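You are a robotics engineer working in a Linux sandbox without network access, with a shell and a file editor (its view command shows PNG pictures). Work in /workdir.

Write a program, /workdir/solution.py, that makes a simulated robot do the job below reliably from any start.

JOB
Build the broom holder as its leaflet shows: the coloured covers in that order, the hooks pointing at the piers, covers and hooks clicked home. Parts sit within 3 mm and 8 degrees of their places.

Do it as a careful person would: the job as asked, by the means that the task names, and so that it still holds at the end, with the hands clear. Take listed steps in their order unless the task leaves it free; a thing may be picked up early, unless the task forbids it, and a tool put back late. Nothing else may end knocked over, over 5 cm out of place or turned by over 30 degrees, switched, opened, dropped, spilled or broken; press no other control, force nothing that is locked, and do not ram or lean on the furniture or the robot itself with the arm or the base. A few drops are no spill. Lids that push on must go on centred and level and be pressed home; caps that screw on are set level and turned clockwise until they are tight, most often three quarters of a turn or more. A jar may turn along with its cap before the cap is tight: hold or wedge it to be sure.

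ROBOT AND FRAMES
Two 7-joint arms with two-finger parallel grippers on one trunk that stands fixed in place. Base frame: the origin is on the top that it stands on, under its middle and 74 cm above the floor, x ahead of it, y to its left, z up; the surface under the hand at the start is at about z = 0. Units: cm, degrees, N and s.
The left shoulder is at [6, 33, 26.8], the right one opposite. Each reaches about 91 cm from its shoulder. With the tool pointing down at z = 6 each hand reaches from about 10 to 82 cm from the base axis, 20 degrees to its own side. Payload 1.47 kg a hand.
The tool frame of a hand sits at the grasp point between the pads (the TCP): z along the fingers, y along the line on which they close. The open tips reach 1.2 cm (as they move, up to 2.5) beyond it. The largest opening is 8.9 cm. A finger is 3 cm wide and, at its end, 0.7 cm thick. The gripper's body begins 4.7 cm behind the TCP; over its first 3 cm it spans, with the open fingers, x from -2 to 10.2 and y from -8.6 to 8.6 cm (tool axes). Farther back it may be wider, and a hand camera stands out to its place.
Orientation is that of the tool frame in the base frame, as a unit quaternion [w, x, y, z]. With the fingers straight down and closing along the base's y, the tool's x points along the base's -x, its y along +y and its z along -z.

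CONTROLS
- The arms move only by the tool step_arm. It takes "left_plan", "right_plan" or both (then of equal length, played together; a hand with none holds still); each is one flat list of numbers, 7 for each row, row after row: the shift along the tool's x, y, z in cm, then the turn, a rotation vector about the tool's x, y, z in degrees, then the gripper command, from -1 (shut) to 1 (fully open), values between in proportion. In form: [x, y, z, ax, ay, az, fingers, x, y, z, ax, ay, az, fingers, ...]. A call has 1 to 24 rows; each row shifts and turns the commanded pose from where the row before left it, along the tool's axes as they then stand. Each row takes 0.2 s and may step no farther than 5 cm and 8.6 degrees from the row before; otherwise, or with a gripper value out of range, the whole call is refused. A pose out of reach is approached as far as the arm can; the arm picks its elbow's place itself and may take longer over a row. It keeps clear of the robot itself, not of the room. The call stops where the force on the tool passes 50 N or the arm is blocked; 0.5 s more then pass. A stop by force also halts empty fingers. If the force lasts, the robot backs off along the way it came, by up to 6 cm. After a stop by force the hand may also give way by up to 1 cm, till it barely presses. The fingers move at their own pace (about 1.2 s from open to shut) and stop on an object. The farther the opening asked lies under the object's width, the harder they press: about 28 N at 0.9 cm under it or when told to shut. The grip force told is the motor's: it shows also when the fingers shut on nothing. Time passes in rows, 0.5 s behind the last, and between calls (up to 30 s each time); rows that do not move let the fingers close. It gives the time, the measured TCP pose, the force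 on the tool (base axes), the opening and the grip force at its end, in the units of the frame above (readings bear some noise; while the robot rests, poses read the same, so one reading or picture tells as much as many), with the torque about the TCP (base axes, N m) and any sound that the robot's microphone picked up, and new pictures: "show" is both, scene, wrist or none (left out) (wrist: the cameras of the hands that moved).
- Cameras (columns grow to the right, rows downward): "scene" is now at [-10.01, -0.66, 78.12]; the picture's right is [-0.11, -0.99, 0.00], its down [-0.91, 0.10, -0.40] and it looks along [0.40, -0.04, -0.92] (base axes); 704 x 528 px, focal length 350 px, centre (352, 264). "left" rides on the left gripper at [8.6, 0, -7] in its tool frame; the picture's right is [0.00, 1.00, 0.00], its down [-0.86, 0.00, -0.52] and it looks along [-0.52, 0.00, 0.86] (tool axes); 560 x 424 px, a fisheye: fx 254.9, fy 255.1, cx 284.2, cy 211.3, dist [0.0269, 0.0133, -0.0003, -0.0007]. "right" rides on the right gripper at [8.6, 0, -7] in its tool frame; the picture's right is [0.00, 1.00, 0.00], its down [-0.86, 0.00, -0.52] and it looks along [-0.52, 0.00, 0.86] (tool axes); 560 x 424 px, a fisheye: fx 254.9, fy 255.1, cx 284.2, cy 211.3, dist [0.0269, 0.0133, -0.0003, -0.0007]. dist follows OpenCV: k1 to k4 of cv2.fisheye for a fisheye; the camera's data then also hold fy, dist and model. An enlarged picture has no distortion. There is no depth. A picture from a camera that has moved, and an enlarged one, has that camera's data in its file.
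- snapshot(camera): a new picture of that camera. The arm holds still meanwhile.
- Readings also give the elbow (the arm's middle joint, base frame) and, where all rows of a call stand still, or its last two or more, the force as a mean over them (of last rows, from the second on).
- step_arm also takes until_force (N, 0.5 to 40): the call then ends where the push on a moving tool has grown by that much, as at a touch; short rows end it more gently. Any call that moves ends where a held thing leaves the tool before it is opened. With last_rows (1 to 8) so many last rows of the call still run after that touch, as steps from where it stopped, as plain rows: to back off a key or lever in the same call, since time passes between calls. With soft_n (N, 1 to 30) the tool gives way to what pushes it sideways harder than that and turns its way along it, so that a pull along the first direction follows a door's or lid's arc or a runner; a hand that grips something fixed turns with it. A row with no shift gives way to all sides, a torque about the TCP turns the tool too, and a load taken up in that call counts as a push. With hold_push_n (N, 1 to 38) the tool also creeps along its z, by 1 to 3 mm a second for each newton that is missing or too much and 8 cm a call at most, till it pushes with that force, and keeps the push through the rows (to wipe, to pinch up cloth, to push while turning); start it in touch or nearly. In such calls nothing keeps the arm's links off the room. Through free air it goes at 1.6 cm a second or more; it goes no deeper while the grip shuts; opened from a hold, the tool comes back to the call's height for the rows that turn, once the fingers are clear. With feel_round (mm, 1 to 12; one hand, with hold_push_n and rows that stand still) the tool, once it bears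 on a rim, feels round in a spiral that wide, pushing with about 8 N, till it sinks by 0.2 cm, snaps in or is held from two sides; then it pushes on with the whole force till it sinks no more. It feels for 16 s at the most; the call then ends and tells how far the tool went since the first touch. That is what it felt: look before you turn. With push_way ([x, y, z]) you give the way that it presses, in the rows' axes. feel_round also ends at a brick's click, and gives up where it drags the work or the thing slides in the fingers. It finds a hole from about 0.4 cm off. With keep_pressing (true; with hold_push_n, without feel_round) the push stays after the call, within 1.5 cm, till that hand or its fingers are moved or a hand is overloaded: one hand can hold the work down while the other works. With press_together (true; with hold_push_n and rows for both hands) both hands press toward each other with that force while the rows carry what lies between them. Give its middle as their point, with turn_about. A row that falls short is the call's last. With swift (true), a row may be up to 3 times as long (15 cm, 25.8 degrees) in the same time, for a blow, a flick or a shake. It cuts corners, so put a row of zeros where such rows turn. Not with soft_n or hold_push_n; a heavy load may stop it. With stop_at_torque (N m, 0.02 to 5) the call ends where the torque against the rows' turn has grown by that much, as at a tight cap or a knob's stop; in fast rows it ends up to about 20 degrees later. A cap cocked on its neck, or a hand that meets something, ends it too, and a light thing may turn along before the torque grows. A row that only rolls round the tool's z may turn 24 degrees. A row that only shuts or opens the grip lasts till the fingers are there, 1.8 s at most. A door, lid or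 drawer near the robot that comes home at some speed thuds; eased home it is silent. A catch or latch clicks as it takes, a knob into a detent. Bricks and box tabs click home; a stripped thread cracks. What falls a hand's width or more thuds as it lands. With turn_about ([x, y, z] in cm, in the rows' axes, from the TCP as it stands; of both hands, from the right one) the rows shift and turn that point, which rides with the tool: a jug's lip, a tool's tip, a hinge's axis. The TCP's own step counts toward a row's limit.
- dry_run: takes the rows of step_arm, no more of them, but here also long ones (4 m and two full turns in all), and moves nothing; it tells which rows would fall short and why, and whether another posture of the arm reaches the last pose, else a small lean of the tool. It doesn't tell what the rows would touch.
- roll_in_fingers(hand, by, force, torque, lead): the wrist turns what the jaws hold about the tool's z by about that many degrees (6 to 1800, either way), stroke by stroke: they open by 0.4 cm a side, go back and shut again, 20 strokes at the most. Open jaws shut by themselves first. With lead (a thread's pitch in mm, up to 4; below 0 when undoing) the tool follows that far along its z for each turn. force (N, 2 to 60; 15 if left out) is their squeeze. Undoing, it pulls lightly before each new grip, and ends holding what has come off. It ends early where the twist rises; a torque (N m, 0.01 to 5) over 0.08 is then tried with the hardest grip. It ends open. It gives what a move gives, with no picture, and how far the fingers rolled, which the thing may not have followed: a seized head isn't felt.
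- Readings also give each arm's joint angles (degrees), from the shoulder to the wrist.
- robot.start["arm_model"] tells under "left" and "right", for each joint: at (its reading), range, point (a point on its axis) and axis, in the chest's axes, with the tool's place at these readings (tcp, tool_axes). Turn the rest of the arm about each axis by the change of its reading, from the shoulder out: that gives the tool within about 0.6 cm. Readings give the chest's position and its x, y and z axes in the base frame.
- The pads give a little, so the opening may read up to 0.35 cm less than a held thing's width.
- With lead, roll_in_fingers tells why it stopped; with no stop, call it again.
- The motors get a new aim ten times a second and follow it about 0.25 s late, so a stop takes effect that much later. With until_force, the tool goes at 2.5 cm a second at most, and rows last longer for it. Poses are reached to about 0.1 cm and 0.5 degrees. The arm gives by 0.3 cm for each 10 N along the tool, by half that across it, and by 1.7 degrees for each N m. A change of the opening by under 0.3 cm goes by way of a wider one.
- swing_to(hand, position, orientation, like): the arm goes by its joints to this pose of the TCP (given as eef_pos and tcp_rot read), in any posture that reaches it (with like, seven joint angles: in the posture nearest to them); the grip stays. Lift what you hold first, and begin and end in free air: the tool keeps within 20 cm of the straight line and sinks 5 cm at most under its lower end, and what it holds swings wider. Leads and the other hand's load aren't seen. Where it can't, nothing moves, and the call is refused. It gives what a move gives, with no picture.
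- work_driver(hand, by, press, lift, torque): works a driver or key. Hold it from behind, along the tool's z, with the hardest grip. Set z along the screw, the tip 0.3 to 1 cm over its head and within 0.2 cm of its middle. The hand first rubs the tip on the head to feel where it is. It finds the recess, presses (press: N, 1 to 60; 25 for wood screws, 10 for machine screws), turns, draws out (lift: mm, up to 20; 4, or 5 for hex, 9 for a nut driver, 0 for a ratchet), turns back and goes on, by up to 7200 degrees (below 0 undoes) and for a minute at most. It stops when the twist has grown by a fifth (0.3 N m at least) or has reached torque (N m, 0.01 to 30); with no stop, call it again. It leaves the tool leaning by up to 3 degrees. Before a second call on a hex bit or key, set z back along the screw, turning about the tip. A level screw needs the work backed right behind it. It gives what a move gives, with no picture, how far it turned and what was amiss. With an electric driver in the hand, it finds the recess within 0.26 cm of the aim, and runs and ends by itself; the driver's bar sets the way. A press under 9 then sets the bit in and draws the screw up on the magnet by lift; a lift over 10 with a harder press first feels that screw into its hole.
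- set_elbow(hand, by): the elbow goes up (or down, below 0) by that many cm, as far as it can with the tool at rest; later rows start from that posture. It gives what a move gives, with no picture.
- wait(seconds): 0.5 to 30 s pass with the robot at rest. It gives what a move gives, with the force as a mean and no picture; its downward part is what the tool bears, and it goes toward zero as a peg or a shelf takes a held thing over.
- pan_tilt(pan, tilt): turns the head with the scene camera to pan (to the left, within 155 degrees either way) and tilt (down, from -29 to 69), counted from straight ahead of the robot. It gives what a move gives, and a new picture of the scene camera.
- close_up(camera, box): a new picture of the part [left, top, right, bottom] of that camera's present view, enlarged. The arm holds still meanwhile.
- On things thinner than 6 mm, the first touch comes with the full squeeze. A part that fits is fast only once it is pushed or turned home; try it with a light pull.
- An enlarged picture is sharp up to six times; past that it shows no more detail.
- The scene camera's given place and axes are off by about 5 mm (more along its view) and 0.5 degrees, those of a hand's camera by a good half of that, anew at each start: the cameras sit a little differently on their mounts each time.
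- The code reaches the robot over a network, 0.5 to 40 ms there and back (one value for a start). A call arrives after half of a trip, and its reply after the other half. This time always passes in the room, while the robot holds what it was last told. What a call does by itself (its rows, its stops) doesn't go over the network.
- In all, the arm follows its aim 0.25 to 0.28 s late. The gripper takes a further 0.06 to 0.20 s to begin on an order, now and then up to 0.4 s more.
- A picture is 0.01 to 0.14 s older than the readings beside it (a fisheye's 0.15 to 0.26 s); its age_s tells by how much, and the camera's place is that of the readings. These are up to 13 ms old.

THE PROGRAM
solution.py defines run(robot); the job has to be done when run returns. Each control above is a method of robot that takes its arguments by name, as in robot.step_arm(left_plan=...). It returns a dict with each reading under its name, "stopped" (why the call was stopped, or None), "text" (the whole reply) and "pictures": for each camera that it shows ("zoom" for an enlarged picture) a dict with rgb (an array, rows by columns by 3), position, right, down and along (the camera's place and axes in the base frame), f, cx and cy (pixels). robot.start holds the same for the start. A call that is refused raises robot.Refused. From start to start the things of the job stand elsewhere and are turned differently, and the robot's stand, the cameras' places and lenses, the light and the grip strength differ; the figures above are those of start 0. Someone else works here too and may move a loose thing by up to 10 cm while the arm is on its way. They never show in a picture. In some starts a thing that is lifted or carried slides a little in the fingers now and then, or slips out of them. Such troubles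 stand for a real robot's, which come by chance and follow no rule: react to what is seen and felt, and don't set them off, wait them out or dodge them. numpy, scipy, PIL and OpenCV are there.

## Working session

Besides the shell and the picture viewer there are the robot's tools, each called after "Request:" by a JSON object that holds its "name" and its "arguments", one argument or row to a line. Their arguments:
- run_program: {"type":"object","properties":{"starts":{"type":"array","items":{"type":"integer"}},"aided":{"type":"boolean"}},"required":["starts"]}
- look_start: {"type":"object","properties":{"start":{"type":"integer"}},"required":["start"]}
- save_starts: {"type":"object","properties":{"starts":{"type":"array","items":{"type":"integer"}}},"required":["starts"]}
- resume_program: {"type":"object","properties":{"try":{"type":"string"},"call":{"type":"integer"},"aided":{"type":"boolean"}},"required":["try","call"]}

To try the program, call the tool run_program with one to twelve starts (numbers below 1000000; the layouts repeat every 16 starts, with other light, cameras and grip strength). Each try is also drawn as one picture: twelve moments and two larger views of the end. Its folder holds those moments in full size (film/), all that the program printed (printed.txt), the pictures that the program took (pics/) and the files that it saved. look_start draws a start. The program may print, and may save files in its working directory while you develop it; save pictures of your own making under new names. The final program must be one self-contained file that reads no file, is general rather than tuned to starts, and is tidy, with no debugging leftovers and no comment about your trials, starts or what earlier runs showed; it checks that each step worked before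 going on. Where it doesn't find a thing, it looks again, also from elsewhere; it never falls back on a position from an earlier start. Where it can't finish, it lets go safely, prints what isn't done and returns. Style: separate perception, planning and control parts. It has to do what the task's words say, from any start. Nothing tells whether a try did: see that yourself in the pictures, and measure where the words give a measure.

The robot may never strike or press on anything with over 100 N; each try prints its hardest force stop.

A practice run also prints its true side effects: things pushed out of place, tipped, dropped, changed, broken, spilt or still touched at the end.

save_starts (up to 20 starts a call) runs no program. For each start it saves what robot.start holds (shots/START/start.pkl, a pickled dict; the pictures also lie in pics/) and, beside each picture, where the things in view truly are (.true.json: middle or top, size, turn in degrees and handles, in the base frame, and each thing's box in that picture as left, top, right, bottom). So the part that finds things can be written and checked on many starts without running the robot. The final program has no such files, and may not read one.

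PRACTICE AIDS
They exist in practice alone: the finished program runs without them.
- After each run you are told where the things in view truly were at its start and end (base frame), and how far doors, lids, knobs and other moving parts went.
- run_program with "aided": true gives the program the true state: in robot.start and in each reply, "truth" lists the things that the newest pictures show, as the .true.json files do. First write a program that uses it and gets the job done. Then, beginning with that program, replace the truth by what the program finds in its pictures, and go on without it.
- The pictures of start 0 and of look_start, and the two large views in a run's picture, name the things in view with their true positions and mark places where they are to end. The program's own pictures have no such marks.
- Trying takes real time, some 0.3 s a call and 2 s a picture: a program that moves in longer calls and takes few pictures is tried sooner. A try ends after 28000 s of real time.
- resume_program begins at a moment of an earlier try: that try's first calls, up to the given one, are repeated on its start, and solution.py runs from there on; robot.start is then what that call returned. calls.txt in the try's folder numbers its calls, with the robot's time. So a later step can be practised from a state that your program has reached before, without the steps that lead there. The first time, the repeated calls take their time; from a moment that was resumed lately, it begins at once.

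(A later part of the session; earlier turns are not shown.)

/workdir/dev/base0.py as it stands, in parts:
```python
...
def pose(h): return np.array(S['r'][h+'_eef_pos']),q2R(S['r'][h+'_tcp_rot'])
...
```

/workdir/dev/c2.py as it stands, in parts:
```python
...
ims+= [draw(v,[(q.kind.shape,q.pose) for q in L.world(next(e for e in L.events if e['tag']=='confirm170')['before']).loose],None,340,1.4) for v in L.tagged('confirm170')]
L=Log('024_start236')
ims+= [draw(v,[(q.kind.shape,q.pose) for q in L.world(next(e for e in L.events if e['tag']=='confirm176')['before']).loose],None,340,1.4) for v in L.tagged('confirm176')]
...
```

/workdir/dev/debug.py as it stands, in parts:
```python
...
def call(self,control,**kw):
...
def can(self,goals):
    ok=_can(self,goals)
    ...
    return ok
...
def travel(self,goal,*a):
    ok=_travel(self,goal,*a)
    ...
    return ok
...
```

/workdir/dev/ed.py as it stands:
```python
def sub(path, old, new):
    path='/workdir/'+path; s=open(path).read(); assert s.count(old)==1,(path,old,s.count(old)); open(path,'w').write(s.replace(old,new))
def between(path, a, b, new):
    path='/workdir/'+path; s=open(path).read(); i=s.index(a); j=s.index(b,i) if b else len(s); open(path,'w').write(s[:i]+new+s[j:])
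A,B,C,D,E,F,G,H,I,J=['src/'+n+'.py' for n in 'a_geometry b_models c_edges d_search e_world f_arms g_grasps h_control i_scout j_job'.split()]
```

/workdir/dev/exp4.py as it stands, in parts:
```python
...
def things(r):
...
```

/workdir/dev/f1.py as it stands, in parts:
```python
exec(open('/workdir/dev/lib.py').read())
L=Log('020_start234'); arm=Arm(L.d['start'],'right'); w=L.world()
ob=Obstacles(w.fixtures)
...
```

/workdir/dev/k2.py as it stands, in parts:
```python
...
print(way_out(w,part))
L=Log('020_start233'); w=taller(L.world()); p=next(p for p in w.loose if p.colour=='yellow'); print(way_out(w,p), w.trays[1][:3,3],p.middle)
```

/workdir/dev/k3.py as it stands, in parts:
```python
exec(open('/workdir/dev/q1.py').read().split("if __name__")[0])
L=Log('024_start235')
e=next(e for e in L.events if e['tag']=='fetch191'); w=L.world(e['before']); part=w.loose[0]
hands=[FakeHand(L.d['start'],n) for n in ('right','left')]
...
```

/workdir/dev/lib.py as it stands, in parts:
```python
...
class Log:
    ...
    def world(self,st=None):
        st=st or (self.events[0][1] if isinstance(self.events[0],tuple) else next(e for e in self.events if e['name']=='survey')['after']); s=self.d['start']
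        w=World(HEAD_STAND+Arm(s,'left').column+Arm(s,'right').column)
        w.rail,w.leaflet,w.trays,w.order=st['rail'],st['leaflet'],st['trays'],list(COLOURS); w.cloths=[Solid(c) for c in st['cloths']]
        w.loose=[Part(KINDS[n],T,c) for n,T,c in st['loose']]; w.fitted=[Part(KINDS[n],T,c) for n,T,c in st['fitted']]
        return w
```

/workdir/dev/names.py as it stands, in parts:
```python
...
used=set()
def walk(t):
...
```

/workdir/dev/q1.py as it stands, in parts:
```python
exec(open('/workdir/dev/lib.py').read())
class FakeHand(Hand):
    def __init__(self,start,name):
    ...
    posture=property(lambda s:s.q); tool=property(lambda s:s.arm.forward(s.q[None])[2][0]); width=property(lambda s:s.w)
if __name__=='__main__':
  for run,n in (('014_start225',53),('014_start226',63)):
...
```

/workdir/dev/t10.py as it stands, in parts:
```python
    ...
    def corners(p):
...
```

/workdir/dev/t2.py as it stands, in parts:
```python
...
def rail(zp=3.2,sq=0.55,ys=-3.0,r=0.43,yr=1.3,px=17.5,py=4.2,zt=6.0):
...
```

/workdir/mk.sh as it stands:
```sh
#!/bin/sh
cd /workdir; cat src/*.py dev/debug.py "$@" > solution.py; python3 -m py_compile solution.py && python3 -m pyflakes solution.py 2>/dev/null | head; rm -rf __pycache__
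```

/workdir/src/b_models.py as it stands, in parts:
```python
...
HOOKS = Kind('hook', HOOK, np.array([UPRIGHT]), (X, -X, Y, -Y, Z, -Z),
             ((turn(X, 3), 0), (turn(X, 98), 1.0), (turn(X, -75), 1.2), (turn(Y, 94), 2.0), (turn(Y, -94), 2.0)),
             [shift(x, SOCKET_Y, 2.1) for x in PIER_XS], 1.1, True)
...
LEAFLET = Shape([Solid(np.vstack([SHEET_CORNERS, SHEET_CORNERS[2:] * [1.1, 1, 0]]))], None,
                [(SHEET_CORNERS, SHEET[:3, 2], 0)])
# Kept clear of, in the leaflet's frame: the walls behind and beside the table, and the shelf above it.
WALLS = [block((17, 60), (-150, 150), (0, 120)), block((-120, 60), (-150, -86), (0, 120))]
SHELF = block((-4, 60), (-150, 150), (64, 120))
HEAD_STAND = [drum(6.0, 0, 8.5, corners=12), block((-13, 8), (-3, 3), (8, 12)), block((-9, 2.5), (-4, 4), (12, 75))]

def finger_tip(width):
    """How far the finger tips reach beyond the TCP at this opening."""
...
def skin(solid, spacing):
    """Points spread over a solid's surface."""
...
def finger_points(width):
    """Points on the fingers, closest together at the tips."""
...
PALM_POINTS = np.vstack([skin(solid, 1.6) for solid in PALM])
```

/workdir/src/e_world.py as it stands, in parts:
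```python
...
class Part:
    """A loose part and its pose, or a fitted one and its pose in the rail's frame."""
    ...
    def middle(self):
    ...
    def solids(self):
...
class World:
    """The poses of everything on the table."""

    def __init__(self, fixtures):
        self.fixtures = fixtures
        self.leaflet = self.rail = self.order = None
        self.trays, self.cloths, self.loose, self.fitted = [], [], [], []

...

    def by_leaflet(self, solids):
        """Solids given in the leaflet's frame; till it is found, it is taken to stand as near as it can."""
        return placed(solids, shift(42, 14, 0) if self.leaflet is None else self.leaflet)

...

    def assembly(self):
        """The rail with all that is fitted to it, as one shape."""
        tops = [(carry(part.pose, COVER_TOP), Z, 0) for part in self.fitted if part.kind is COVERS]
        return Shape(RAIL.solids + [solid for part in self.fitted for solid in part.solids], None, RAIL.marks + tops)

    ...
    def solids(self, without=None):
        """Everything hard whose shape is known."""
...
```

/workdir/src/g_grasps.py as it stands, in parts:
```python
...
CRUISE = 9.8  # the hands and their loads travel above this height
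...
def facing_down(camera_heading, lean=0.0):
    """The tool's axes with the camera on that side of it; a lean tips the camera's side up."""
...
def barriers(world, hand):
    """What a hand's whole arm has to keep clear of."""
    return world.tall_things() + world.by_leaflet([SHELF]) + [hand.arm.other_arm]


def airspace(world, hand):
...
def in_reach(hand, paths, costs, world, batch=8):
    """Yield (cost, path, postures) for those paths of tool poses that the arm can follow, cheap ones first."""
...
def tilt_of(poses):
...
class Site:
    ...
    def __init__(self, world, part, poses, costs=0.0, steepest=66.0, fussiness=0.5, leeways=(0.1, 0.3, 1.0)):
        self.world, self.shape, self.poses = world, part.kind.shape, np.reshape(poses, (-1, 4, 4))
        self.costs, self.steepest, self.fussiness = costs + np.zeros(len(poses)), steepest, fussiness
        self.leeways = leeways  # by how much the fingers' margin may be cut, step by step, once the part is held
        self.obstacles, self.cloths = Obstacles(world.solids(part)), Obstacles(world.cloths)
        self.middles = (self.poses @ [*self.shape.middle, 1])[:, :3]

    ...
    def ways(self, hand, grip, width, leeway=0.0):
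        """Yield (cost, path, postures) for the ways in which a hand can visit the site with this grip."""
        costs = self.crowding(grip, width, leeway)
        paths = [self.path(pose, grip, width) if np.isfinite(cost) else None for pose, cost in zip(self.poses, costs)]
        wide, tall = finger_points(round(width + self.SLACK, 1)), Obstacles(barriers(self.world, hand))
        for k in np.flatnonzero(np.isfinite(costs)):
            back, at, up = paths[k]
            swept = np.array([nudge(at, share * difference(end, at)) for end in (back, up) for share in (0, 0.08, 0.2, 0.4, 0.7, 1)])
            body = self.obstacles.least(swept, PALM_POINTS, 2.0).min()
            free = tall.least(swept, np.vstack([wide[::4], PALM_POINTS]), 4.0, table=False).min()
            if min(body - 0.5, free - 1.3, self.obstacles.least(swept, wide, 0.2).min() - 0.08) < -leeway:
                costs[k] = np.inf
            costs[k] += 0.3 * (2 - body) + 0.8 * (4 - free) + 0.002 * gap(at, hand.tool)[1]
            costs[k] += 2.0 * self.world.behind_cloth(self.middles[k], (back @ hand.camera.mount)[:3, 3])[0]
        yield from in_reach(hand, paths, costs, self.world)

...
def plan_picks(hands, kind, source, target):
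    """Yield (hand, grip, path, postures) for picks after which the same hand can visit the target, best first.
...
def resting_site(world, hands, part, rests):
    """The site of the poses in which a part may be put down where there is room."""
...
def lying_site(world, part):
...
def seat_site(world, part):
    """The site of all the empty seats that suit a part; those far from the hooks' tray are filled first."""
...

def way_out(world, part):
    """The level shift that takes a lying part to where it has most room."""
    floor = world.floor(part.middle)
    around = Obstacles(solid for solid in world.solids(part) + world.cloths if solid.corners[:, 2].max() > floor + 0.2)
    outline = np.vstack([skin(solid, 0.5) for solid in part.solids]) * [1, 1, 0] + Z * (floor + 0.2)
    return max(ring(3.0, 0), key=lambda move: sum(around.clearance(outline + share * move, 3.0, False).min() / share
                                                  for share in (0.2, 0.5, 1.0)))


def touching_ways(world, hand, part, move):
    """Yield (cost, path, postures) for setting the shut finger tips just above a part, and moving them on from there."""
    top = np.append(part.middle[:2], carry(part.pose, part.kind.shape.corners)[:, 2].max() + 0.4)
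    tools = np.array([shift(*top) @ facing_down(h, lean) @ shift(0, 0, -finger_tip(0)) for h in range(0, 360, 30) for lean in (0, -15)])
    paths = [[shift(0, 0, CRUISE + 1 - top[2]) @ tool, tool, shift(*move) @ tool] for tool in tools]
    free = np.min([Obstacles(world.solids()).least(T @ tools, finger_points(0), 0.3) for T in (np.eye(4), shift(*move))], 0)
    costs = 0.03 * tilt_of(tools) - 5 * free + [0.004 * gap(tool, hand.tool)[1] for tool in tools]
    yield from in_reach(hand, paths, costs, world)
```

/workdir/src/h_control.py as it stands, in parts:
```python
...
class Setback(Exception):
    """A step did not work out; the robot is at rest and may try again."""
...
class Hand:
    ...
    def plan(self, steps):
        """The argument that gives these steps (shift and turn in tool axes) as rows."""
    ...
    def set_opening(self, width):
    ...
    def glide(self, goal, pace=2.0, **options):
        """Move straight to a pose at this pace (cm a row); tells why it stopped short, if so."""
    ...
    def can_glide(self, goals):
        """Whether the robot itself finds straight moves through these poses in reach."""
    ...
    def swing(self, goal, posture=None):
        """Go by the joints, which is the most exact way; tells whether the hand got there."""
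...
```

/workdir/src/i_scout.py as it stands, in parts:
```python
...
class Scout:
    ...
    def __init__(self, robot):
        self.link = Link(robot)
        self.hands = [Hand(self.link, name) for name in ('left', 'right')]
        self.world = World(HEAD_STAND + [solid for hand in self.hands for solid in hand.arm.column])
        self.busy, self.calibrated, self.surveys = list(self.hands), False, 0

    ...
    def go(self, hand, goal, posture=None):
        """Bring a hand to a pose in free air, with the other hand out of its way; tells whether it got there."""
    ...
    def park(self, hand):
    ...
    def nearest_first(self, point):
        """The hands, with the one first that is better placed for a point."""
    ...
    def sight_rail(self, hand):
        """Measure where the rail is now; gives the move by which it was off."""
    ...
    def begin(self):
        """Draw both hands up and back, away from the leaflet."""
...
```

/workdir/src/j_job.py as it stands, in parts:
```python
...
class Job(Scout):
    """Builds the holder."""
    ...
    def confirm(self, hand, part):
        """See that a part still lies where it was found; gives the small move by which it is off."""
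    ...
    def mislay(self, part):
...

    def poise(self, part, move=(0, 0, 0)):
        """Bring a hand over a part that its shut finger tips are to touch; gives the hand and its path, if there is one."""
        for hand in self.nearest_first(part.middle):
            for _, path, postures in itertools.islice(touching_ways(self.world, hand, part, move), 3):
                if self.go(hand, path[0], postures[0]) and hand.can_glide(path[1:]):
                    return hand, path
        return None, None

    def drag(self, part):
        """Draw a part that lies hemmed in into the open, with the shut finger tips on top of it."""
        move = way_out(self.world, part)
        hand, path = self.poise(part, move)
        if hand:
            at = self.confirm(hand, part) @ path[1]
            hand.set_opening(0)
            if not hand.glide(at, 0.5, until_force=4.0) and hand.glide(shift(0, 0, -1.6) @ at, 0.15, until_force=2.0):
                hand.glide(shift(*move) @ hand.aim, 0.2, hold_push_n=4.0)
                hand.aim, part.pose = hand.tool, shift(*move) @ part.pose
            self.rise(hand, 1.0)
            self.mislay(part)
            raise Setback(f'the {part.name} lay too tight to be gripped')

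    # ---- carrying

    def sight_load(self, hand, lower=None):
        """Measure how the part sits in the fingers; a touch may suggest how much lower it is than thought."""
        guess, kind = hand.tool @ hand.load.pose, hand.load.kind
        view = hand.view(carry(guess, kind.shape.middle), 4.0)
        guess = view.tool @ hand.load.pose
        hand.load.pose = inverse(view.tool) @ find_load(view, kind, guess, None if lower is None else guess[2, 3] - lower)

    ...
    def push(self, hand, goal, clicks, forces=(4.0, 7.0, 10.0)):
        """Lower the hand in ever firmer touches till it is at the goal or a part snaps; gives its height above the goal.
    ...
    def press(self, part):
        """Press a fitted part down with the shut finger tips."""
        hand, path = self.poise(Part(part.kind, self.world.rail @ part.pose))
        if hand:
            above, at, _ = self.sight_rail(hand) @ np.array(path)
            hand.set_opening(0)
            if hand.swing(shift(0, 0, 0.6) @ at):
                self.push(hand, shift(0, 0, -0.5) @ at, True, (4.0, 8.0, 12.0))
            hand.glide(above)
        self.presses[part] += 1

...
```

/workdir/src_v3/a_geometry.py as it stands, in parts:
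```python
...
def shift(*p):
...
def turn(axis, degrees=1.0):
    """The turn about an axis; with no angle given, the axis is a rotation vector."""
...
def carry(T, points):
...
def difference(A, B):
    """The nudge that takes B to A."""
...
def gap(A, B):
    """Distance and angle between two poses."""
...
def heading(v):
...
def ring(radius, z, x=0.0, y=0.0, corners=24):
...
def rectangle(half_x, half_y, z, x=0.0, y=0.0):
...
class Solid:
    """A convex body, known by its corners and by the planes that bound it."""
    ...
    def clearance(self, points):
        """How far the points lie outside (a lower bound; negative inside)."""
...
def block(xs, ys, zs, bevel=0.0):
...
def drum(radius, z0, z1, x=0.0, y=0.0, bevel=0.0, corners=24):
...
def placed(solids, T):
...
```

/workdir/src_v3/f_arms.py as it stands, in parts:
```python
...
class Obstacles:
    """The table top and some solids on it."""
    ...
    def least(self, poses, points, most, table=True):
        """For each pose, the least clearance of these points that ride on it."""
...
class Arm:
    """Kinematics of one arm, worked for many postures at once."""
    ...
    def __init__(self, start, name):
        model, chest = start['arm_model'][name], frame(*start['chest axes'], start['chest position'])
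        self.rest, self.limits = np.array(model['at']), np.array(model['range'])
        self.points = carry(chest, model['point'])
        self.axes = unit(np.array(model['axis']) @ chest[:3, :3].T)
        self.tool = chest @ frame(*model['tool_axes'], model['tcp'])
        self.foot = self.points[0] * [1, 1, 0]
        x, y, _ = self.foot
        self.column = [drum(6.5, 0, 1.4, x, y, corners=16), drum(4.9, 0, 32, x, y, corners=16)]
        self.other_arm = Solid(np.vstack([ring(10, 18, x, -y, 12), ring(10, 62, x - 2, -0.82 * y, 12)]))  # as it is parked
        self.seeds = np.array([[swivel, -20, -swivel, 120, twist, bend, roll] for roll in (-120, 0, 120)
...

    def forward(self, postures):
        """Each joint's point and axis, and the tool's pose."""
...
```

```bash
cd /workdir; d=$(ls -d runs/*_start235 | tail -1); cat $d/printed.txt | sed "s/the arm would meet the robot's body/BODY/g; s/ and 0.0 degrees//g" | cut -c1-230
```

```text
right
0 -30 col 1.6 [110, -75, -91, 161, 124, -78, -97] l short: row 2 (row 2: BODY; short by 4.0 cm; no clear posture reaches the last pose from here)
0 -45 col 2.0 [2, -7, 0, 165, 1, 68, 1] l short: row 2 (row 2: BODY; short by 2.2 cm; no clear posture reaches the last pose from here)
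0 -60 col 2.6 [1, 11, 0, 152, 1, 76, 0] l short: row 2 (row 2: BODY; short by 1.1 cm; no clear posture reaches the last pose from here)
45 -30 col 1.9 None l short: row 2 (row 2: BODY; short by 4.4 cm; no clear posture reaches the last pose from here)
45 -45 col 2.1 [30, -10, 0, 167, -11, 67, -6] l short: row 2 (row 2: BODY; short by 2.5 cm; no clear posture reaches the last pose from here)
45 -60 col 2.6 [33, 10, 0, 155, -11, 75, -3] l short: row 2 (row 2: BODY; short by 1.3 cm; no clear posture reaches the last pose from here)
-45 -30 col 1.8 [81, -85, -87, 165, 123, -76, -74] l short: row 2 (row 2: BODY; short by 4.5 cm; no clear posture reaches the last pose from here)
-45 -45 col 2.5 [-27, -11, 0, 169, 14, 67, 7] l short: row 2 (row 2: BODY; short by 2.6 cm; no clear posture reaches the last pose from here)
-45 -60 col 2.8 [-31, 9, 0, 157, 13, 74, 4] l short: row 2 (row 2: BODY; short by 1.4 cm; no clear posture reaches the last pose from here)
180 30 col -1.1 [110, -75, -91, 161, 124, -77, 83] l short: row 2 (row 2: BODY; short by 5.6 cm; no clear posture reaches the last pose from here)
180 45 col 2.0 [-28, 34, 34, 141, 165, -56, 22] l short: row 2 (row 2: BODY; short by 2.3 cm; no clear posture reaches the last pose from here)
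180 60 col 2.6 None l short: row 2 (row 2: BODY; short by 1.1 cm; no clear posture reaches the last pose from here)
135 30 col 0.8 [81, -84, -87, 165, 123, -75, 106] l short: row 2 (row 2: BODY; short by 6.0 cm; no clear posture reaches the last pose from here)
135 45 col 2.2 [-17, -12, -11, 169, 11, 66, -171] l short: row 2 (row 2: BODY; short by 2.6 cm; no clear posture reaches the last pose from here)
135 60 col 2.8 [-72, 57, 46, 135, 162, -64, 41] l short: row 2 (row 2: BODY; short by 1.5 cm; no clear posture reaches the last pose from here)
225 30 col -0.1 [136, -63, -94, 163, 124, -75, 62] l short: row 2 (row 2: BODY; short by 6.0 cm; no clear posture reaches the last pose from here)
225 45 col 2.0 [14, 30, 22, 144, 161, -55, 11] l short: row 2 (row 2: BODY; short by 2.5 cm; no clear posture reaches the last pose from here)
225 60 col 2.6 [14, 47, 23, 134, 158, -67, 17] l short: row 2 (row 2: BODY; short by 1.4 cm; no clear posture reaches the last pose from here)
left
0 -30 col 1.6 [70, 58, 5, 61, 25, 72, 63]  short: row 2 (row 2: BODY; short by 4.0 cm; no clear posture reaches the last pose from here)
0 -45 col 2.0 None  short: row 1, 2 (row 1: the arm is stretched; short by 2.3 cm and 3.0 degrees; no clear posture reaches the last pose from here)
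0 -60 col 2.6 None  short: row 1, 2 (row 1: the arm is stretched; short by 6.4 cm and 11.0 degrees; no clear posture reaches the last pose from here)
45 -30 col 1.9 [73, 41, 5, 95, 41, 35, 89]  short: row 2 (row 2: BODY; short by 4.4 cm; no clear posture reaches the last pose from here)
45 -45 col 2.1 [65, 41, 10, 98, 64, 37, 65]  short: row 2 (row 2: BODY; short by 2.4 cm; no clear posture reaches the last pose from here)
45 -60 col 2.6 [58, 44, 12, 99, 81, 47, 45]  short: row 2 (row 2: BODY; short by 1.3 cm; no clear posture reaches the last pose from here)
-45 -30 col 1.8 None  short: row 1, 2 (row 1: the arm is stretched; short by 10.1 cm and 13.0 degrees; no clear posture reaches the last pose from here)
-45 -45 col 2.5 None  short: row 1, 2 (row 1: the arm is stretched; short by 16.0 cm and 24.0 degrees; no clear posture reaches the last pose from here)
-45 -60 col 2.8 None  short: row 1, 2 (row 1: the arm is stretched; short by 20.5 cm and 35.0 degrees; no clear posture reaches the last pose from here)
180 30 col -1.1 [70, 58, 5, 61, 25, 72, -117]  short: row 1, 2 (row 1: joint 7 at its end (1 is at the shoulder); short by 9.9 cm and 48.0 degrees; no clear posture reaches the last pose from here)
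180 45 col 2.0 None  short: row 1, 2 (row 1: the arm is stretched; short by 14.6 cm and 72.0 degrees; no clear posture reaches the last pose from here)
180 60 col 2.6 None  short: row 1, 2 (row 1: the arm is stretched; short by 19.8 cm and 96.0 degrees; no clear posture reaches the last pose from here)
135 30 col 0.8 None  short: row 1, 2 (row 1: the arm is stretched; short by 12.9 cm and 43.0 degrees; no clear posture reaches the last pose from here)
135 45 col 2.2 None  short: row 1, 2 (row 1: the arm is stretched; short by 19.4 cm and 63.0 degrees; no clear posture reaches the last pose from here)
135 60 col 2.8 None  short: row 1, 2 (row 1: the arm is stretched; short by 23.4 cm and 74.0 degrees; no clear posture reaches the last pose from here)
225 30 col -0.1 [71, 41, 7, 95, 39, 35, -90]  short: row 1, 2 (row 1: the arm would meet the other arm; short by 1.4 cm and 5.0 degrees; no clear posture reaches the last pose from here)
225 45 col 2.0 [65, 41, 10, 98, 64, 37, -116]  short: row 2 (row 2: BODY; short by 2.5 cm; no clear posture reaches the last pose from here)
225 60 col 2.6 [60, 44, 9, 99, 82, 48, -135]  short: row 2 (row 2: BODY; short by 1.4 cm; no clear posture reaches the last pose from here)
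```

```bash
cd /workdir; cat > dev/exp10.py <<'E'
import re
def run(robot):
    job=Job(robot); job.begin()
    left,right=job.hands; job.park(right)
    def dry(hand,goals):
        steps=[(difference(b,a).reshape(2,3)@a[:3,:3]).ravel() for a,b in zip([hand.aim,*goals],goals)]
        return job.link.call('dry_run',**hand.plan(steps))['text'].split('\n')[0]
    out=open('probe.txt','w'); hand=left
    for name,foot,a in (('col',np.array([6,-33,0.]),55),('head',np.zeros(3),30)):
      u=np.array([np.cos(np.radians(a)),np.sin(np.radians(a)),0])
      for h in (0,90,180):
        job.go(left,shift(30,-5,25)@facing_down(a+h))
        for opening in (0,6):
            hand.set_opening(opening)
            for tilt,axis in ((0,Z),(30,np.cross(Z,u)),(-15,np.cross(Z,u)),(45,u),(60,u),(-45,u)):
                row=[]
                for z in (4,13):
                    R=turn(axis,tilt)@facing_down(a+h)
                    t=dry(hand,[shift(*(foot+22*u+z*Z))@R,shift(*(foot+6*u+z*Z))@R])
                    m=re.search(r'\(row (\d): (.*?); short by ([\d.]+) cm and ([\d.]+)',t)
                    row.append(f'{6+float(m[3]):.1f} r{m[1]} {m[2][-12:]}' if m else t[:50])
                print(name,'cam',h,'open',opening,'tilt',tilt,'tang' if axis is u else 'rad',row,file=out)
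    out.close()
E
./mk.sh dev/exp10.py
```

```text
(no output)
```

Request:
{"name": "run_program", "arguments": {
  "starts": [235],
  "aided": true
}}

```text
start 235: the program ran to its end; ended at 55 s after 167 calls; force stops 0; side effects: none; picture: runs/026_start235/film.png
truly, at the start (base frame, cm): holder rail middle [32.8, -4.0, 3.5], turned -90.0 degrees; steel axle middle [23.3, 35.1, 2.9], turned -90.0 degrees; rubber roller middle [14.3, 12.4, 1.4], turned -127.0 degrees; steel axle middle [23.3, 30.7, 2.9], turned -90.0 degrees; rubber roller middle [32.7, 34.9, 1.8], turned -89.0 degrees; steel axle middle [23.3, 26.3, 2.9], turned -90.0 degrees; rubber roller middle [25.7, 40.9, 1.4], turned 89.0 degrees; steel axle middle [23.3, 21.9, 2.9], turned -90.0 degrees; rubber roller middle [43.5, -4.2, 1.4], turned 177.0 degrees; red cover middle [43.1, -40.9, 1.0], turned 86.0 degrees; yellow cover middle [39.4, -32.3, 1.0], turned 111.0 degrees; green cover middle [35.3, -40.7, 1.0], turned -90.0 degrees; blue cover middle [32.4, -29.1, 1.0], turned -1.0 degrees; cloth hook middle [21.5, -20.6, 2.3], turned -18.0 degrees; cloth hook middle [15.0, -32.2, 0.7], turned 19.0 degrees; cloth hook middle [20.2, -40.6, 2.7], turned -68.0 degrees
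truly, at the end (base frame, cm): holder rail middle [32.8, -4.0, 3.5], turned -90.0 degrees; steel axle middle [23.3, 35.1, 2.9], turned -90.0 degrees; rubber roller middle [14.3, 12.4, 1.4], turned -127.0 degrees; steel axle middle [23.3, 30.7, 2.9], turned -90.0 degrees; rubber roller middle [32.7, 34.9, 1.8], turned -89.0 degrees; steel axle middle [23.3, 26.3, 2.9], turned -90.0 degrees; rubber roller middle [25.7, 40.9, 1.4], turned 89.0 degrees; steel axle middle [23.3, 21.9, 2.9], turned -90.0 degrees; rubber roller middle [43.5, -4.2, 1.4], turned 177.0 degrees; red cover middle [43.1, -40.9, 1.0], turned 86.0 degrees; yellow cover middle [39.4, -32.3, 1.0], turned 111.0 degrees; green cover middle [35.3, -40.7, 1.0], turned -90.0 degrees; blue cover middle [32.4, -29.1, 1.0], turned -1.0 degrees; cloth hook middle [21.5, -20.6, 2.3], turned -18.0 degrees; cloth hook middle [15.0, -32.2, 0.7], turned 19.0 degrees; cloth hook middle [20.2, -40.6, 2.7], turned -68.0 degrees
```

```bash
cd /workdir; d=$(ls -d runs/*_start235 | tail -1); cat $d/printed.txt | tail -5; sed "s/robot's body/B/g; s/[]['\",]//g" $d/probe.txt | cut -c1-100 | pr -2 -t -w 170
```

```text
col cam 0 open 0 tilt 0 rad 17.9 r2 he other arm 19.3 r2 he other arm		     head cam 0 open 0 tilt 0 rad 7.0 r2 B every row is in reach
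col cam 0 open 0 tilt 30 rad 9.8 r2 B 13.5 r2 he other arm			     head cam 0 open 0 tilt 30 rad 7.8 r2 B every row is in reach
col cam 0 open 0 tilt -15 rad 9.4 r1 he other arm 7.1 r1 he other arm		     head cam 0 open 0 tilt -15 rad 9.5 r2 B 7.4 r2 B
col cam 0 open 0 tilt 45 tang 11.0 r2 B 13.4 r2 he other arm			     head cam 0 open 0 tilt 45 tang 7.0 r2 B every row is in reach
col cam 0 open 0 tilt 60 tang 17.1 r2 is stretched 16.7 r2 is stretched		     head cam 0 open 0 tilt 60 tang 7.0 r2 B every row is in reach
col cam 0 open 0 tilt -45 tang 6.9 r1 B 15.8 r2 B				     head cam 0 open 0 tilt -45 tang 9.6 r1 B 10.7 r1 he shoulder)
col cam 0 open 6 tilt 0 rad 17.9 r2 he other arm 19.3 r2 he other arm		     head cam 0 open 6 tilt 0 rad 7.0 r2 B every row is in reach
col cam 0 open 6 tilt 30 rad 9.7 r2 B 13.5 r2 he other arm			     head cam 0 open 6 tilt 30 rad 6.9 r2 B every row is in reach
col cam 0 open 6 tilt -15 rad 9.4 r1 he other arm 7.1 r1 he other arm		     head cam 0 open 6 tilt -15 rad 9.5 r2 B 7.4 r2 B
col cam 0 open 6 tilt 45 tang 11.0 r2 B 13.4 r2 he other arm			     head cam 0 open 6 tilt 45 tang every row is in reach every row is in reach
col cam 0 open 6 tilt 60 tang 17.1 r2 is stretched 16.7 r2 is stretched		     head cam 0 open 6 tilt 60 tang every row is in reach every row is in reach
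col cam 0 open 6 tilt -45 tang 6.9 r1 B 15.8 r2 B				     head cam 0 open 6 tilt -45 tang 9.6 r1 B 10.7 r1 he shoulder)
col cam 90 open 0 tilt 0 rad 17.9 r2 he other arm 18.6 r2 he other arm		     head cam 90 open 0 tilt 0 rad 9.3 r2 B every row is in reach
col cam 90 open 0 tilt 30 rad 9.7 r2 B 12.6 r2 he other arm			     head cam 90 open 0 tilt 30 rad 7.4 r2 B every row is in reach
col cam 90 open 0 tilt -15 rad 9.4 r1 he other arm 7.2 r1 he other arm		     head cam 90 open 0 tilt -15 rad 16.0 r2 B 13.7 r2 B
col cam 90 open 0 tilt 45 tang 12.9 r2 B 15.1 r2 he other arm			     head cam 90 open 0 tilt 45 tang 7.6 r2 B 8.0 r2 he other arm
col cam 90 open 0 tilt 60 tang 17.1 r2 is stretched 16.8 r2 is stretched	     head cam 90 open 0 tilt 60 tang 7.1 r2 B 11.1 r2 he other arm
col cam 90 open 0 tilt -45 tang 11.7 r2 B 13.0 r2 he other arm			     head cam 90 open 0 tilt -45 tang 15.5 r1 B 9.7 r1 B
col cam 90 open 6 tilt 0 rad 17.9 r2 he other arm 18.6 r2 he other arm		     head cam 90 open 6 tilt 0 rad 11.0 r2 B 7.7 r2 B
col cam 90 open 6 tilt 30 rad 12.1 r2 B 15.1 r2 he other arm			     head cam 90 open 6 tilt 30 rad 9.6 r2 B every row is in reach
col cam 90 open 6 tilt -15 rad 9.4 r1 he other arm 7.2 r1 he other arm		     head cam 90 open 6 tilt -15 rad 16.0 r2 B 13.7 r2 B
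col cam 90 open 6 tilt 45 tang 15.1 r2 B 15.1 r2 he other arm			     head cam 90 open 6 tilt 45 tang 9.9 r2 B 8.0 r2 he other arm
col cam 90 open 6 tilt 60 tang 17.1 r2 is stretched 16.8 r2 is stretched	     head cam 90 open 6 tilt 60 tang 9.9 r2 B 11.1 r2 he other arm
col cam 90 open 6 tilt -45 tang 13.6 r2 B 13.0 r2 he other arm			     head cam 90 open 6 tilt -45 tang 15.5 r1 B 9.7 r1 B
col cam 180 open 0 tilt 0 rad 17.9 r2 he other arm 21.8 r2 he other arm		     head cam 180 open 0 tilt 0 rad 12.2 r2 B 10.2 r2 B
col cam 180 open 0 tilt 30 rad 11.6 r2 B 19.0 r2 he other arm			     head cam 180 open 0 tilt 30 rad 7.8 r2 B every row is in reach
col cam 180 open 0 tilt -15 rad 9.4 r1 he other arm 7.1 r1 he other arm		     head cam 180 open 0 tilt -15 rad 15.7 r2 B 12.7 r2 B
col cam 180 open 0 tilt 45 tang 16.7 r2 B 14.9 r2 he other arm			     head cam 180 open 0 tilt 45 tang 7.0 r2 B every row is in reach
col cam 180 open 0 tilt 60 tang 17.1 r2 is stretched 16.8 r2 is stretched	     head cam 180 open 0 tilt 60 tang 7.0 r2 B every row is in reach
col cam 180 open 0 tilt -45 tang 15.2 r2 B 15.2 r2 he other arm			     head cam 180 open 0 tilt -45 tang 9.4 r1 B 10.7 r1 he shoulder)
col cam 180 open 6 tilt 0 rad 17.9 r2 he other arm 21.8 r2 he other arm		     head cam 180 open 6 tilt 0 rad 12.2 r2 B 10.2 r2 B
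col cam 180 open 6 tilt 30 rad 11.6 r2 B 19.0 r2 he other arm			     head cam 180 open 6 tilt 30 rad 6.9 r2 B every row is in reach
col cam 180 open 6 tilt -15 rad 9.4 r1 he other arm 7.1 r1 he other arm		     head cam 180 open 6 tilt -15 rad 15.7 r2 B 12.7 r2 B
col cam 180 open 6 tilt 45 tang 16.7 r2 B 14.9 r2 he other arm			     head cam 180 open 6 tilt 45 tang every row is in reach every row is in reach
col cam 180 open 6 tilt 60 tang 17.1 r2 is stretched 16.8 r2 is stretched	     head cam 180 open 6 tilt 60 tang every row is in reach every row is in reach
col cam 180 open 6 tilt -45 tang 15.2 r2 B 15.2 r2 he other arm			     head cam 180 open 6 tilt -45 tang 9.4 r1 B 10.7 r1 he shoulder)
```

```bash
cd /workdir; cat > dev/exp10.py <<'E'
import re
def run(robot):
    job=Job(robot); job.begin()
    left,right=job.hands; job.park(left)
    def dry(hand,goals):
        steps=[(difference(b,a).reshape(2,3)@a[:3,:3]).ravel() for a,b in zip([hand.aim,*goals],goals)]
        return job.link.call('dry_run',**hand.plan(steps))['text'].split('\n')[0]
    out=open('probe.txt','w'); foot=np.array([6,-33,0.])
    def probe(hand,a,tilt,h,zs):
        u=np.array([np.cos(np.radians(a)),np.sin(np.radians(a)),0]); row=[]
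        for z in zs:
            R=turn(np.cross(Z,u),tilt)@facing_down(a+h)
            t=dry(hand,[shift(*(foot+16*u+z*Z))@R,shift(*(foot+6*u+z*Z))@R])
            m=re.search(r'\(row (\d): (.*?); short by ([\d.]+) cm and ([\d.]+)',t)
            row.append((f'{6+float(m[3]):.1f}'+('' if m[1]=='2' and 'body' in m[2] else f'(r{m[1]} {m[2][-8:]})')) if m else 'ok')
        print(hand.name,'dir',a,'cam',h,'tilt',tilt,*row,file=out,flush=True)
    right.set_opening(0)
    job.go(right,shift(26,-33,16)@facing_down(0,-45))
    for a in (-60,-30,0,15,30,45,60,90):
        probe(right,a,50,0,(2,3,4,6,9))
    probe(right,0,50,90,(2,3,4,6,9))
    flip=np.array([ 82., -42., -36., 161., 153., -58., -23.])
    print(right.travel(right.arm.forward(flip[None])[2][0],flip,airspace(job.world,right)),file=out)
    for a in (0,30):
      for tilt in (0,10,20,30):
        for h in (0,90): probe(right,a,tilt,h,(3,4,5))
    out.close()
E
./mk.sh dev/exp10.py
```

```text
(no output)
```

Request:
{"name": "run_program", "arguments": {
  "starts": [235]
}}

```text
start 235: the program ran to its end; ended at 18 s after 101 calls; force stops 0; side effects: none; picture: runs/027_start235/film.png
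truly, at the start (base frame, cm): holder rail middle [32.8, -4.0, 3.5], turned -90.0 degrees; steel axle middle [23.3, 35.1, 2.9], turned -90.0 degrees; rubber roller middle [14.3, 12.4, 1.4], turned -127.0 degrees; steel axle middle [23.3, 30.7, 2.9], turned -90.0 degrees; rubber roller middle [32.7, 34.9, 1.8], turned -89.0 degrees; steel axle middle [23.3, 26.3, 2.9], turned -90.0 degrees; rubber roller middle [25.7, 40.9, 1.4], turned 89.0 degrees; steel axle middle [23.3, 21.9, 2.9], turned -90.0 degrees; rubber roller middle [43.5, -4.2, 1.4], turned 177.0 degrees; red cover middle [43.1, -40.9, 1.0], turned 86.0 degrees; yellow cover middle [39.4, -32.3, 1.0], turned 111.0 degrees; green cover middle [35.3, -40.7, 1.0], turned -90.0 degrees; blue cover middle [32.4, -29.1, 1.0], turned -1.0 degrees; cloth hook middle [21.5, -20.6, 2.3], turned -18.0 degrees; cloth hook middle [15.0, -32.2, 0.7], turned 19.0 degrees; cloth hook middle [20.2, -40.6, 2.7], turned -68.0 degrees
truly, at the end (base frame, cm): holder rail middle [32.8, -4.0, 3.5], turned -90.0 degrees; steel axle middle [23.3, 35.1, 2.9], turned -90.0 degrees; rubber roller middle [14.3, 12.4, 1.4], turned -127.0 degrees; steel axle middle [23.3, 30.7, 2.9], turned -90.0 degrees; rubber roller middle [32.7, 34.9, 1.8], turned -89.0 degrees; steel axle middle [23.3, 26.3, 2.9], turned -90.0 degrees; rubber roller middle [25.7, 40.9, 1.4], turned 89.0 degrees; steel axle middle [23.3, 21.9, 2.9], turned -90.0 degrees; rubber roller middle [43.5, -4.2, 1.4], turned 177.0 degrees; red cover middle [43.1, -40.9, 1.0], turned 86.0 degrees; yellow cover middle [39.4, -32.3, 1.0], turned 111.0 degrees; green cover middle [35.3, -40.7, 1.0], turned -90.0 degrees; blue cover middle [32.4, -29.1, 1.0], turned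 -1.0 degrees; cloth hook middle [21.5, -20.6, 2.3], turned -18.0 degrees; cloth hook middle [15.0, -32.2, 0.7], turned 19.0 degrees; cloth hook middle [20.2, -40.6, 2.7], turned -68.0 degrees
```

```bash
cd /workdir; d=$(ls -d runs/*_start235 | tail -1); cat $d/printed.txt | tail -5; cat $d/probe.txt
```

```text
right dir -60 cam 0 tilt 50 8.3 9.4 10.5 10.5 10.5
right dir -30 cam 0 tilt 50 9.0 10.2 11.0 11.0 11.0
right dir 0 cam 0 tilt 50 9.2 10.4 11.3 11.3 11.4
right dir 15 cam 0 tilt 50 9.2 10.4 11.3 11.3 11.3
right dir 30 cam 0 tilt 50 9.1 10.2 11.1 11.1 11.1
right dir 45 cam 0 tilt 50 8.6 9.9 10.8 10.8 10.8
right dir 60 cam 0 tilt 50 8.2 9.5 10.4 10.4 10.4
right dir 90 cam 0 tilt 50 7.5 8.7 9.6 9.6 9.6
right dir 0 cam 90 tilt 50 9.0 10.2 10.6 10.7 10.7
True
right dir 0 cam 0 tilt 0 12.9 12.9 12.9
right dir 0 cam 90 tilt 0 15.8 15.6 15.5
right dir 0 cam 0 tilt 10 11.4 11.4 11.4
right dir 0 cam 90 tilt 10 13.0 13.0 12.0
right dir 0 cam 0 tilt 20 10.0 10.3 10.7
right dir 0 cam 90 tilt 20 6.6(r1 houlder)) 6.6(r1 houlder)) 6.5(r1 houlder))
right dir 0 cam 0 tilt 30 10.0 10.7 11.0
right dir 0 cam 90 tilt 30 7.0(r1 houlder)) 6.9(r1 houlder)) 6.9(r1 houlder))
right dir 30 cam 0 tilt 0 12.6 14.0 13.5
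right dir 30 cam 90 tilt 0 14.9(r1 t's body) 14.1(r1 t's body) 13.4(r1 t's body)
right dir 30 cam 0 tilt 10 11.2 11.2 11.2
right dir 30 cam 90 tilt 10 14.9(r1 t's body) 14.1(r1 t's body) 13.4(r1 t's body)
right dir 30 cam 0 tilt 20 9.8 10.2 10.5
right dir 30 cam 90 tilt 20 14.9(r1 t's body) 14.1(r1 t's body) 13.3(r1 t's body)
right dir 30 cam 0 tilt 30 9.9 10.5 10.8
right dir 30 cam 90 tilt 30 14.8(r1 t's body) 14.0(r1 t's body) 13.3(r1 t's body)
```

```bash
cd /workdir; python3 - <<'E'
exec(open('/workdir/dev/ed.py').read())
sub(F,"""        self.other_arm =""","""        self.keep_out = drum(6.9, 3.3, 32, x + 1.7, y)  # from here the robot itself holds its hands back
        self.other_arm =""")
sub(E,"""    def __init__(self, fixtures):
        self.fixtures = fixtures
""","""    def __init__(self, arms):
        self.fixtures = HEAD_STAND + [solid for arm in arms for solid in arm.column]
        self.keep_outs = [arm.keep_out for arm in arms]
""")
between(E,"    def by_leaflet(self","    def assembly(",'''    def room(self):
        """The walls, the shelf and the leaflet; till that is found, it is taken to stand as near as it can."""
        if self.leaflet is None:
            anywhere = Solid([[x, y, z] for x, z in ((0, 0), (15, 26), (20, 26), (20, 0)) for y in (-90, 90)])
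            return placed(ROOM + [anywhere], shift(42, 14, 0))
        return placed(ROOM + LEAFLET.solids, self.leaflet)

    def tall_things(self):
        """All that stands up from the table, but for the job's things."""
        return self.fixtures + [solid for solid in self.room() if solid.corners[:, 2].min() < 10]

''')
sub(B,"""WALLS = [block((17, 60), (-150, 150), (0, 120)), block((-120, 60), (-150, -86), (0, 120))]
SHELF = block((-4, 60), (-150, 150), (64, 120))
""","""ROOM = [block((17, 60), (-150, 150), (0, 120)), block((-120, 60), (-150, -86), (0, 120)),
        block((-4, 60), (-150, 150), (64, 120))]
""")
sub(I,"World(HEAD_STAND + [solid for hand in self.hands for solid in hand.arm.column])","World([hand.arm for hand in self.hands])")
sub(G,"    return world.tall_things() + world.by_leaflet([SHELF]) + [hand.arm.other_arm]","    return world.fixtures + world.keep_outs + world.room() + [hand.arm.other_arm]")
sub(G,"Obstacles(world.solids(part)), Obstacles(world.cloths)","Obstacles(world.solids(part) + world.keep_outs), Obstacles(world.cloths)")
sub(G,"Obstacles(barriers(self.world, hand))\n        for k in","Obstacles(self.world.room() + [hand.arm.other_arm])\n        for k in")
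sub('dev/lib.py',"World(HEAD_STAND+Arm(s,'left').column+Arm(s,'right').column)","World([Arm(s,'left'),Arm(s,'right')])")
E
python3 dev/names.py; cat > dev/k4.py <<'E'
exec(open('/workdir/dev/q1.py').read().split("if __name__")[0])
def hands_of(L):
    hands=[FakeHand(L.d['start'],n) for n in ('right','left')]
    for h in hands: h.camera=type('C',(),dict(mount=L.d['hands'][h.name]['mount']))
    return hands
def report(w,hands,part,n=2):
    print(part.name,part.middle,part.pose[:3,2])
    for name,site in (('seat',seat_site(w,part)),('up',resting_site(w,hands,part,part.kind.rests[:1])),('other',resting_site(w,hands,part,part.kind.rests[1:]))):
        t=time.time(); k=0
        for h,g,path,q in itertools.islice(plan_picks(hands,part.kind,lying_site(w,part),site),n):
            print('  ',name,h.name,g.width,round(g.cost,2),path[1][:3,3],'r %.1f'%np.linalg.norm(path[1][:2,3]-hands[0].arm.foot[:2]),path[1][:3,2],q[1].round()); k+=1
        print('  ',name,round(time.time()-t,1))
        if k: break
if __name__=='__main__':
  for run in ('024_start235','024_start236','020_start233','020_start234'):
    L=Log(run); w=L.world(); hands=hands_of(L)
    for part in w.loose:
        if part.kind is HOOKS and np.linalg.norm(part.middle-hands[0].arm.foot)<15: report(w,hands,part)
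E
timeout 560 python3 dev/k4.py
```

```text
undefined set()
unused {'PIER_Y', 'run', 'SOCKET_Y'}
unused methods []
longest line 136 lines 2299
hook [ 14.964 -32.173   0.683] [-0.328  0.912  0.246]
   seat 6.1
   up 0.9
   other 3.8
hook [ 14.647 -23.241   2.258] [-0.001  0.001  1.   ]
   seat right 1.1 0.51 [ 14.859 -22.244   4.617] r 13.9 [-0.104 -0.49  -0.865] [ 62. -18.   0. 170.  -9.  58.  -9.]
   seat right 1.1 0.51 [ 14.762 -22.697   4.325] r 13.5 [-0.054 -0.254 -0.966] [ 163.  -49.  -87.  163.  123.  -60. -125.]
   seat 4.8
hook [ 16.661 -32.38    2.243] [0.006 0.007 1.   ]
   seat right 1.1 0.91 [ 17.065 -30.032   4.169] r 11.5 [-0.122 -0.702 -0.702] [ 46.  -9.   6. 169. -21.  63. 169.]
   seat 4.4
hook [ 15.759 -26.842   0.759] [-0.698  0.662  0.272]
   seat 0.7
   up 1.0
   other right 1.6 1.22 [ 17.154 -28.101   3.003] r 12.2 [-0.53   0.483 -0.697] [  -9.   -4.   -3.  168.   24.   60. -169.]
   other 6.5
hook [ 19.266 -27.432   2.274] [0.001 0.002 1.   ]
   seat right 1.1 0.53 [ 19.866 -27.583   4.541] r 14.9 [-0.485  0.124 -0.866] [  7. -17.   0. 169.  13.  57.  12.]
   seat right 1.1 0.54 [ 20.236 -27.678   4.969] r 15.2 [-0.685  0.176 -0.707] [  3.  -0.   0. 157.  13.  68.   8.]
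   seat 5.1
```

```bash
cd /workdir; python3 - <<'E'
exec(open('/workdir/dev/ed.py').read())
between(G,"def way_out(",None,'''def way_out(world, part):
    """The level shift that takes a lying part to where it has most room."""
    floor = world.floor(part.middle)
    solids = world.solids(part) + world.cloths + placed(world.keep_outs, shift(0, 0, -5))
    around = Obstacles(solid for solid in solids if solid.corners[:, 2].max() > floor + 0.2)
    outline = np.vstack([skin(solid, 0.5) for solid in part.solids]) * [1, 1, 0] + Z * (floor + 0.2)

    def room(move):
        free = [around.clearance(outline + share * move, 3.0, table=False).min() for share in np.linspace(0, 1, 7)]
        return free[-1] - 10 * max(free[0] - min(free), 0) - 0.1 * np.linalg.norm(move)

    return max(np.vstack([ring(length, 0) for length in (2.5, 4.0, 6.0)]), key=room)


def touching_ways(world, hand, part, move):
    """Yield (cost, path, postures) for setting the shut finger tips on top of a part, and moving them on from there."""
    points = np.vstack([skin(solid, 0.3) for solid in part.solids])
    top = np.append(part.middle[:2], points[np.linalg.norm(points[:, :2] - part.middle[:2], axis=1) < 0.5, 2].max())
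    paths = []
    for side, lean, camera in itertools.product(range(0, 360, 30), (0, 15, 30, 45, 55), (0, 90, 180, 270)):
        axes = turn(Z, side) @ turn(Y, lean) @ facing_down(camera)
        tips = carry(axes, rectangle(1.5, 0.7, finger_tip(0)))
        at = shift(*top - tips[tips[:, 2] < tips[:, 2].min() + 0.01].mean(0)) @ axes
        if lean or not camera:
            paths.append([at @ shift(0, 0, (CRUISE + 1 - top[2]) / at[2, 2]), at, shift(*move) @ at])
    paths, around = np.array(paths), Obstacles(world.solids(part) + world.keep_outs)
    body = np.vstack([finger_points(0.0), PALM_POINTS])
    free = np.min([around.least(shift(0, 0, 0.15) @ paths[:, k], body, 0.5) for k in range(3)], 0)
    costs = 0.03 * tilt_of(paths[:, 1]) - 2 * free + [0.004 * gap(at, hand.tool)[1] for at in paths[:, 1]]
    yield from in_reach(hand, paths, np.where(free > 0, costs, np.inf), world)
''')
between(J,"    def poise(","    # ---- carrying",'''    def poise(self, part, move=(0, 0, 0)):
        """Bring a hand to a part that its shut finger tips are to touch; gives the hand and its path, if there is one."""
        for hand in self.nearest_first(part.middle):
            for _, path, postures in itertools.islice(touching_ways(self.world, hand, part, move), 4):
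                hand.set_opening(0)
                if self.go(hand, path[0], postures[0]) and hand.can_glide(path[1:]):
                    return hand, path
        return None, None

    def drag(self, part):
        """Draw a part that lies hemmed in into the open, with the shut finger tips on top of it."""
        move = way_out(self.world, part)
        hand, path = self.poise(part, move)
        if hand:
            back, at, _ = self.confirm(hand, part) @ path
            if hand.glide(at @ shift(0, 0, -1.2), 0.5, until_force=4.0) is None:
                hand.glide(at @ shift(0, 0, 0.3), 0.15, until_force=2.0)
                hand.glide(shift(*move) @ hand.aim, 0.3, hold_push_n=4.0, push_way=(-at[2, :3]).tolist())
                hand.aim, part.pose = hand.tool, shift(*move) @ part.pose
            hand.glide(shift(*back[:3, 3] - at[:3, 3]) @ hand.aim, 1.0)
            self.mislay(part)
            raise Setback(f'the {part.name} lay too tight to be gripped')

''')
sub(J,"""            above, at, _ = self.sight_rail(hand) @ np.array(path)
            hand.set_opening(0)
            if hand.swing(shift(0, 0, 0.6) @ at):
                self.push(hand, shift(0, 0, -0.5) @ at, True, (4.0, 8.0, 12.0))
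            hand.glide(above)
""","""            back, at, _ = self.sight_rail(hand) @ path
            if hand.swing(shift(0, 0, 1.0) @ at):
                self.push(hand, shift(0, 0, -0.1) @ at, True, (4.0, 8.0, 12.0))
            hand.glide(back)
""")
E
python3 dev/names.py; cat > dev/k5.py <<'E'
exec(open('/workdir/dev/k4.py').read().split("\nif __name__")[0])
L=Log('024_start235'); w=L.world(next(e for e in L.events if e['tag']=='fetch191')['before']); hands=hands_of(L); part=w.loose[0]
move=way_out(w,part); print(move, w.trays[1][:3,3],heading(w.trays[1][:3,0]))
for h in hands:
    t=time.time()
    for c,p,q in itertools.islice(touching_ways(w,h,part,move),5): print(h.name,round(c,2),p[1][:3,3],'r %.1f'%np.linalg.norm(p[1][:2,3]-hands[0].arm.foot[:2]),p[1][:3,2],p[1][:3,0],q[1].round())
    print(time.time()-t)
for f in w.fitted[-2:]+w.fitted[9:10]:
    t=time.time(); c,p,q=next(touching_ways(w,hands[0],Part(f.kind,w.rail@f.pose),(0,0,0))); print(f.name,c,p[:,:3,3],p[1][:3,2],time.time()-t)
part.pose=shift(*move)@part.pose; report(w,hands,part)
L=Log('020_start233'); w=L.world(); p=next(p for p in w.loose if p.colour=='yellow'); move=way_out(w,p); print(move)
c,p,q=next(touching_ways(w,hands[0],p,move)); print(c,p[:,:3,3],p[1][:3,2])
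E
timeout 560 python3 dev/k5.py
```

```text
undefined set()
unused {'PIER_Y', 'SOCKET_Y', 'run'}
unused methods []
longest line 133 lines 2312
[0. 6. 0.] [ 32.819 -36.712  -0.002] 0.4260886054558037
0.4965813159942627
0.4031076431274414
hook -0.07239918538471662 [[30.251 -3.755 13.236]
 [30.251 -3.755  9.036]
 [30.251 -3.755  9.036]] [ 0. -0. -1.] 0.5396294593811035
hook -0.09924947423488809 [[ 30.236 -11.755  13.236]
 [ 30.236 -11.755   9.037]
 [ 30.236 -11.755   9.037]] [ 0. -0. -1.] 0.3859724998474121
yellow cover -0.08491775844774152 [[34.315 -2.263 13.236]
 [34.315 -2.263  9.535]
 [34.315 -2.263  9.535]] [ 0. -0. -1.] 0.5119791030883789
hook [ 15.008 -26.204   0.69 ] [-0.313  0.911  0.269]
   seat 4.5
   up 3.1
   other 8.3
[-2.828 -2.828  0.   ]
-0.8183000111185652 [[ 43.408 -19.198  13.236]
 [ 43.408 -19.198   3.936]
 [ 40.579 -22.026   3.936]] [ 0. -0. -1.]
```

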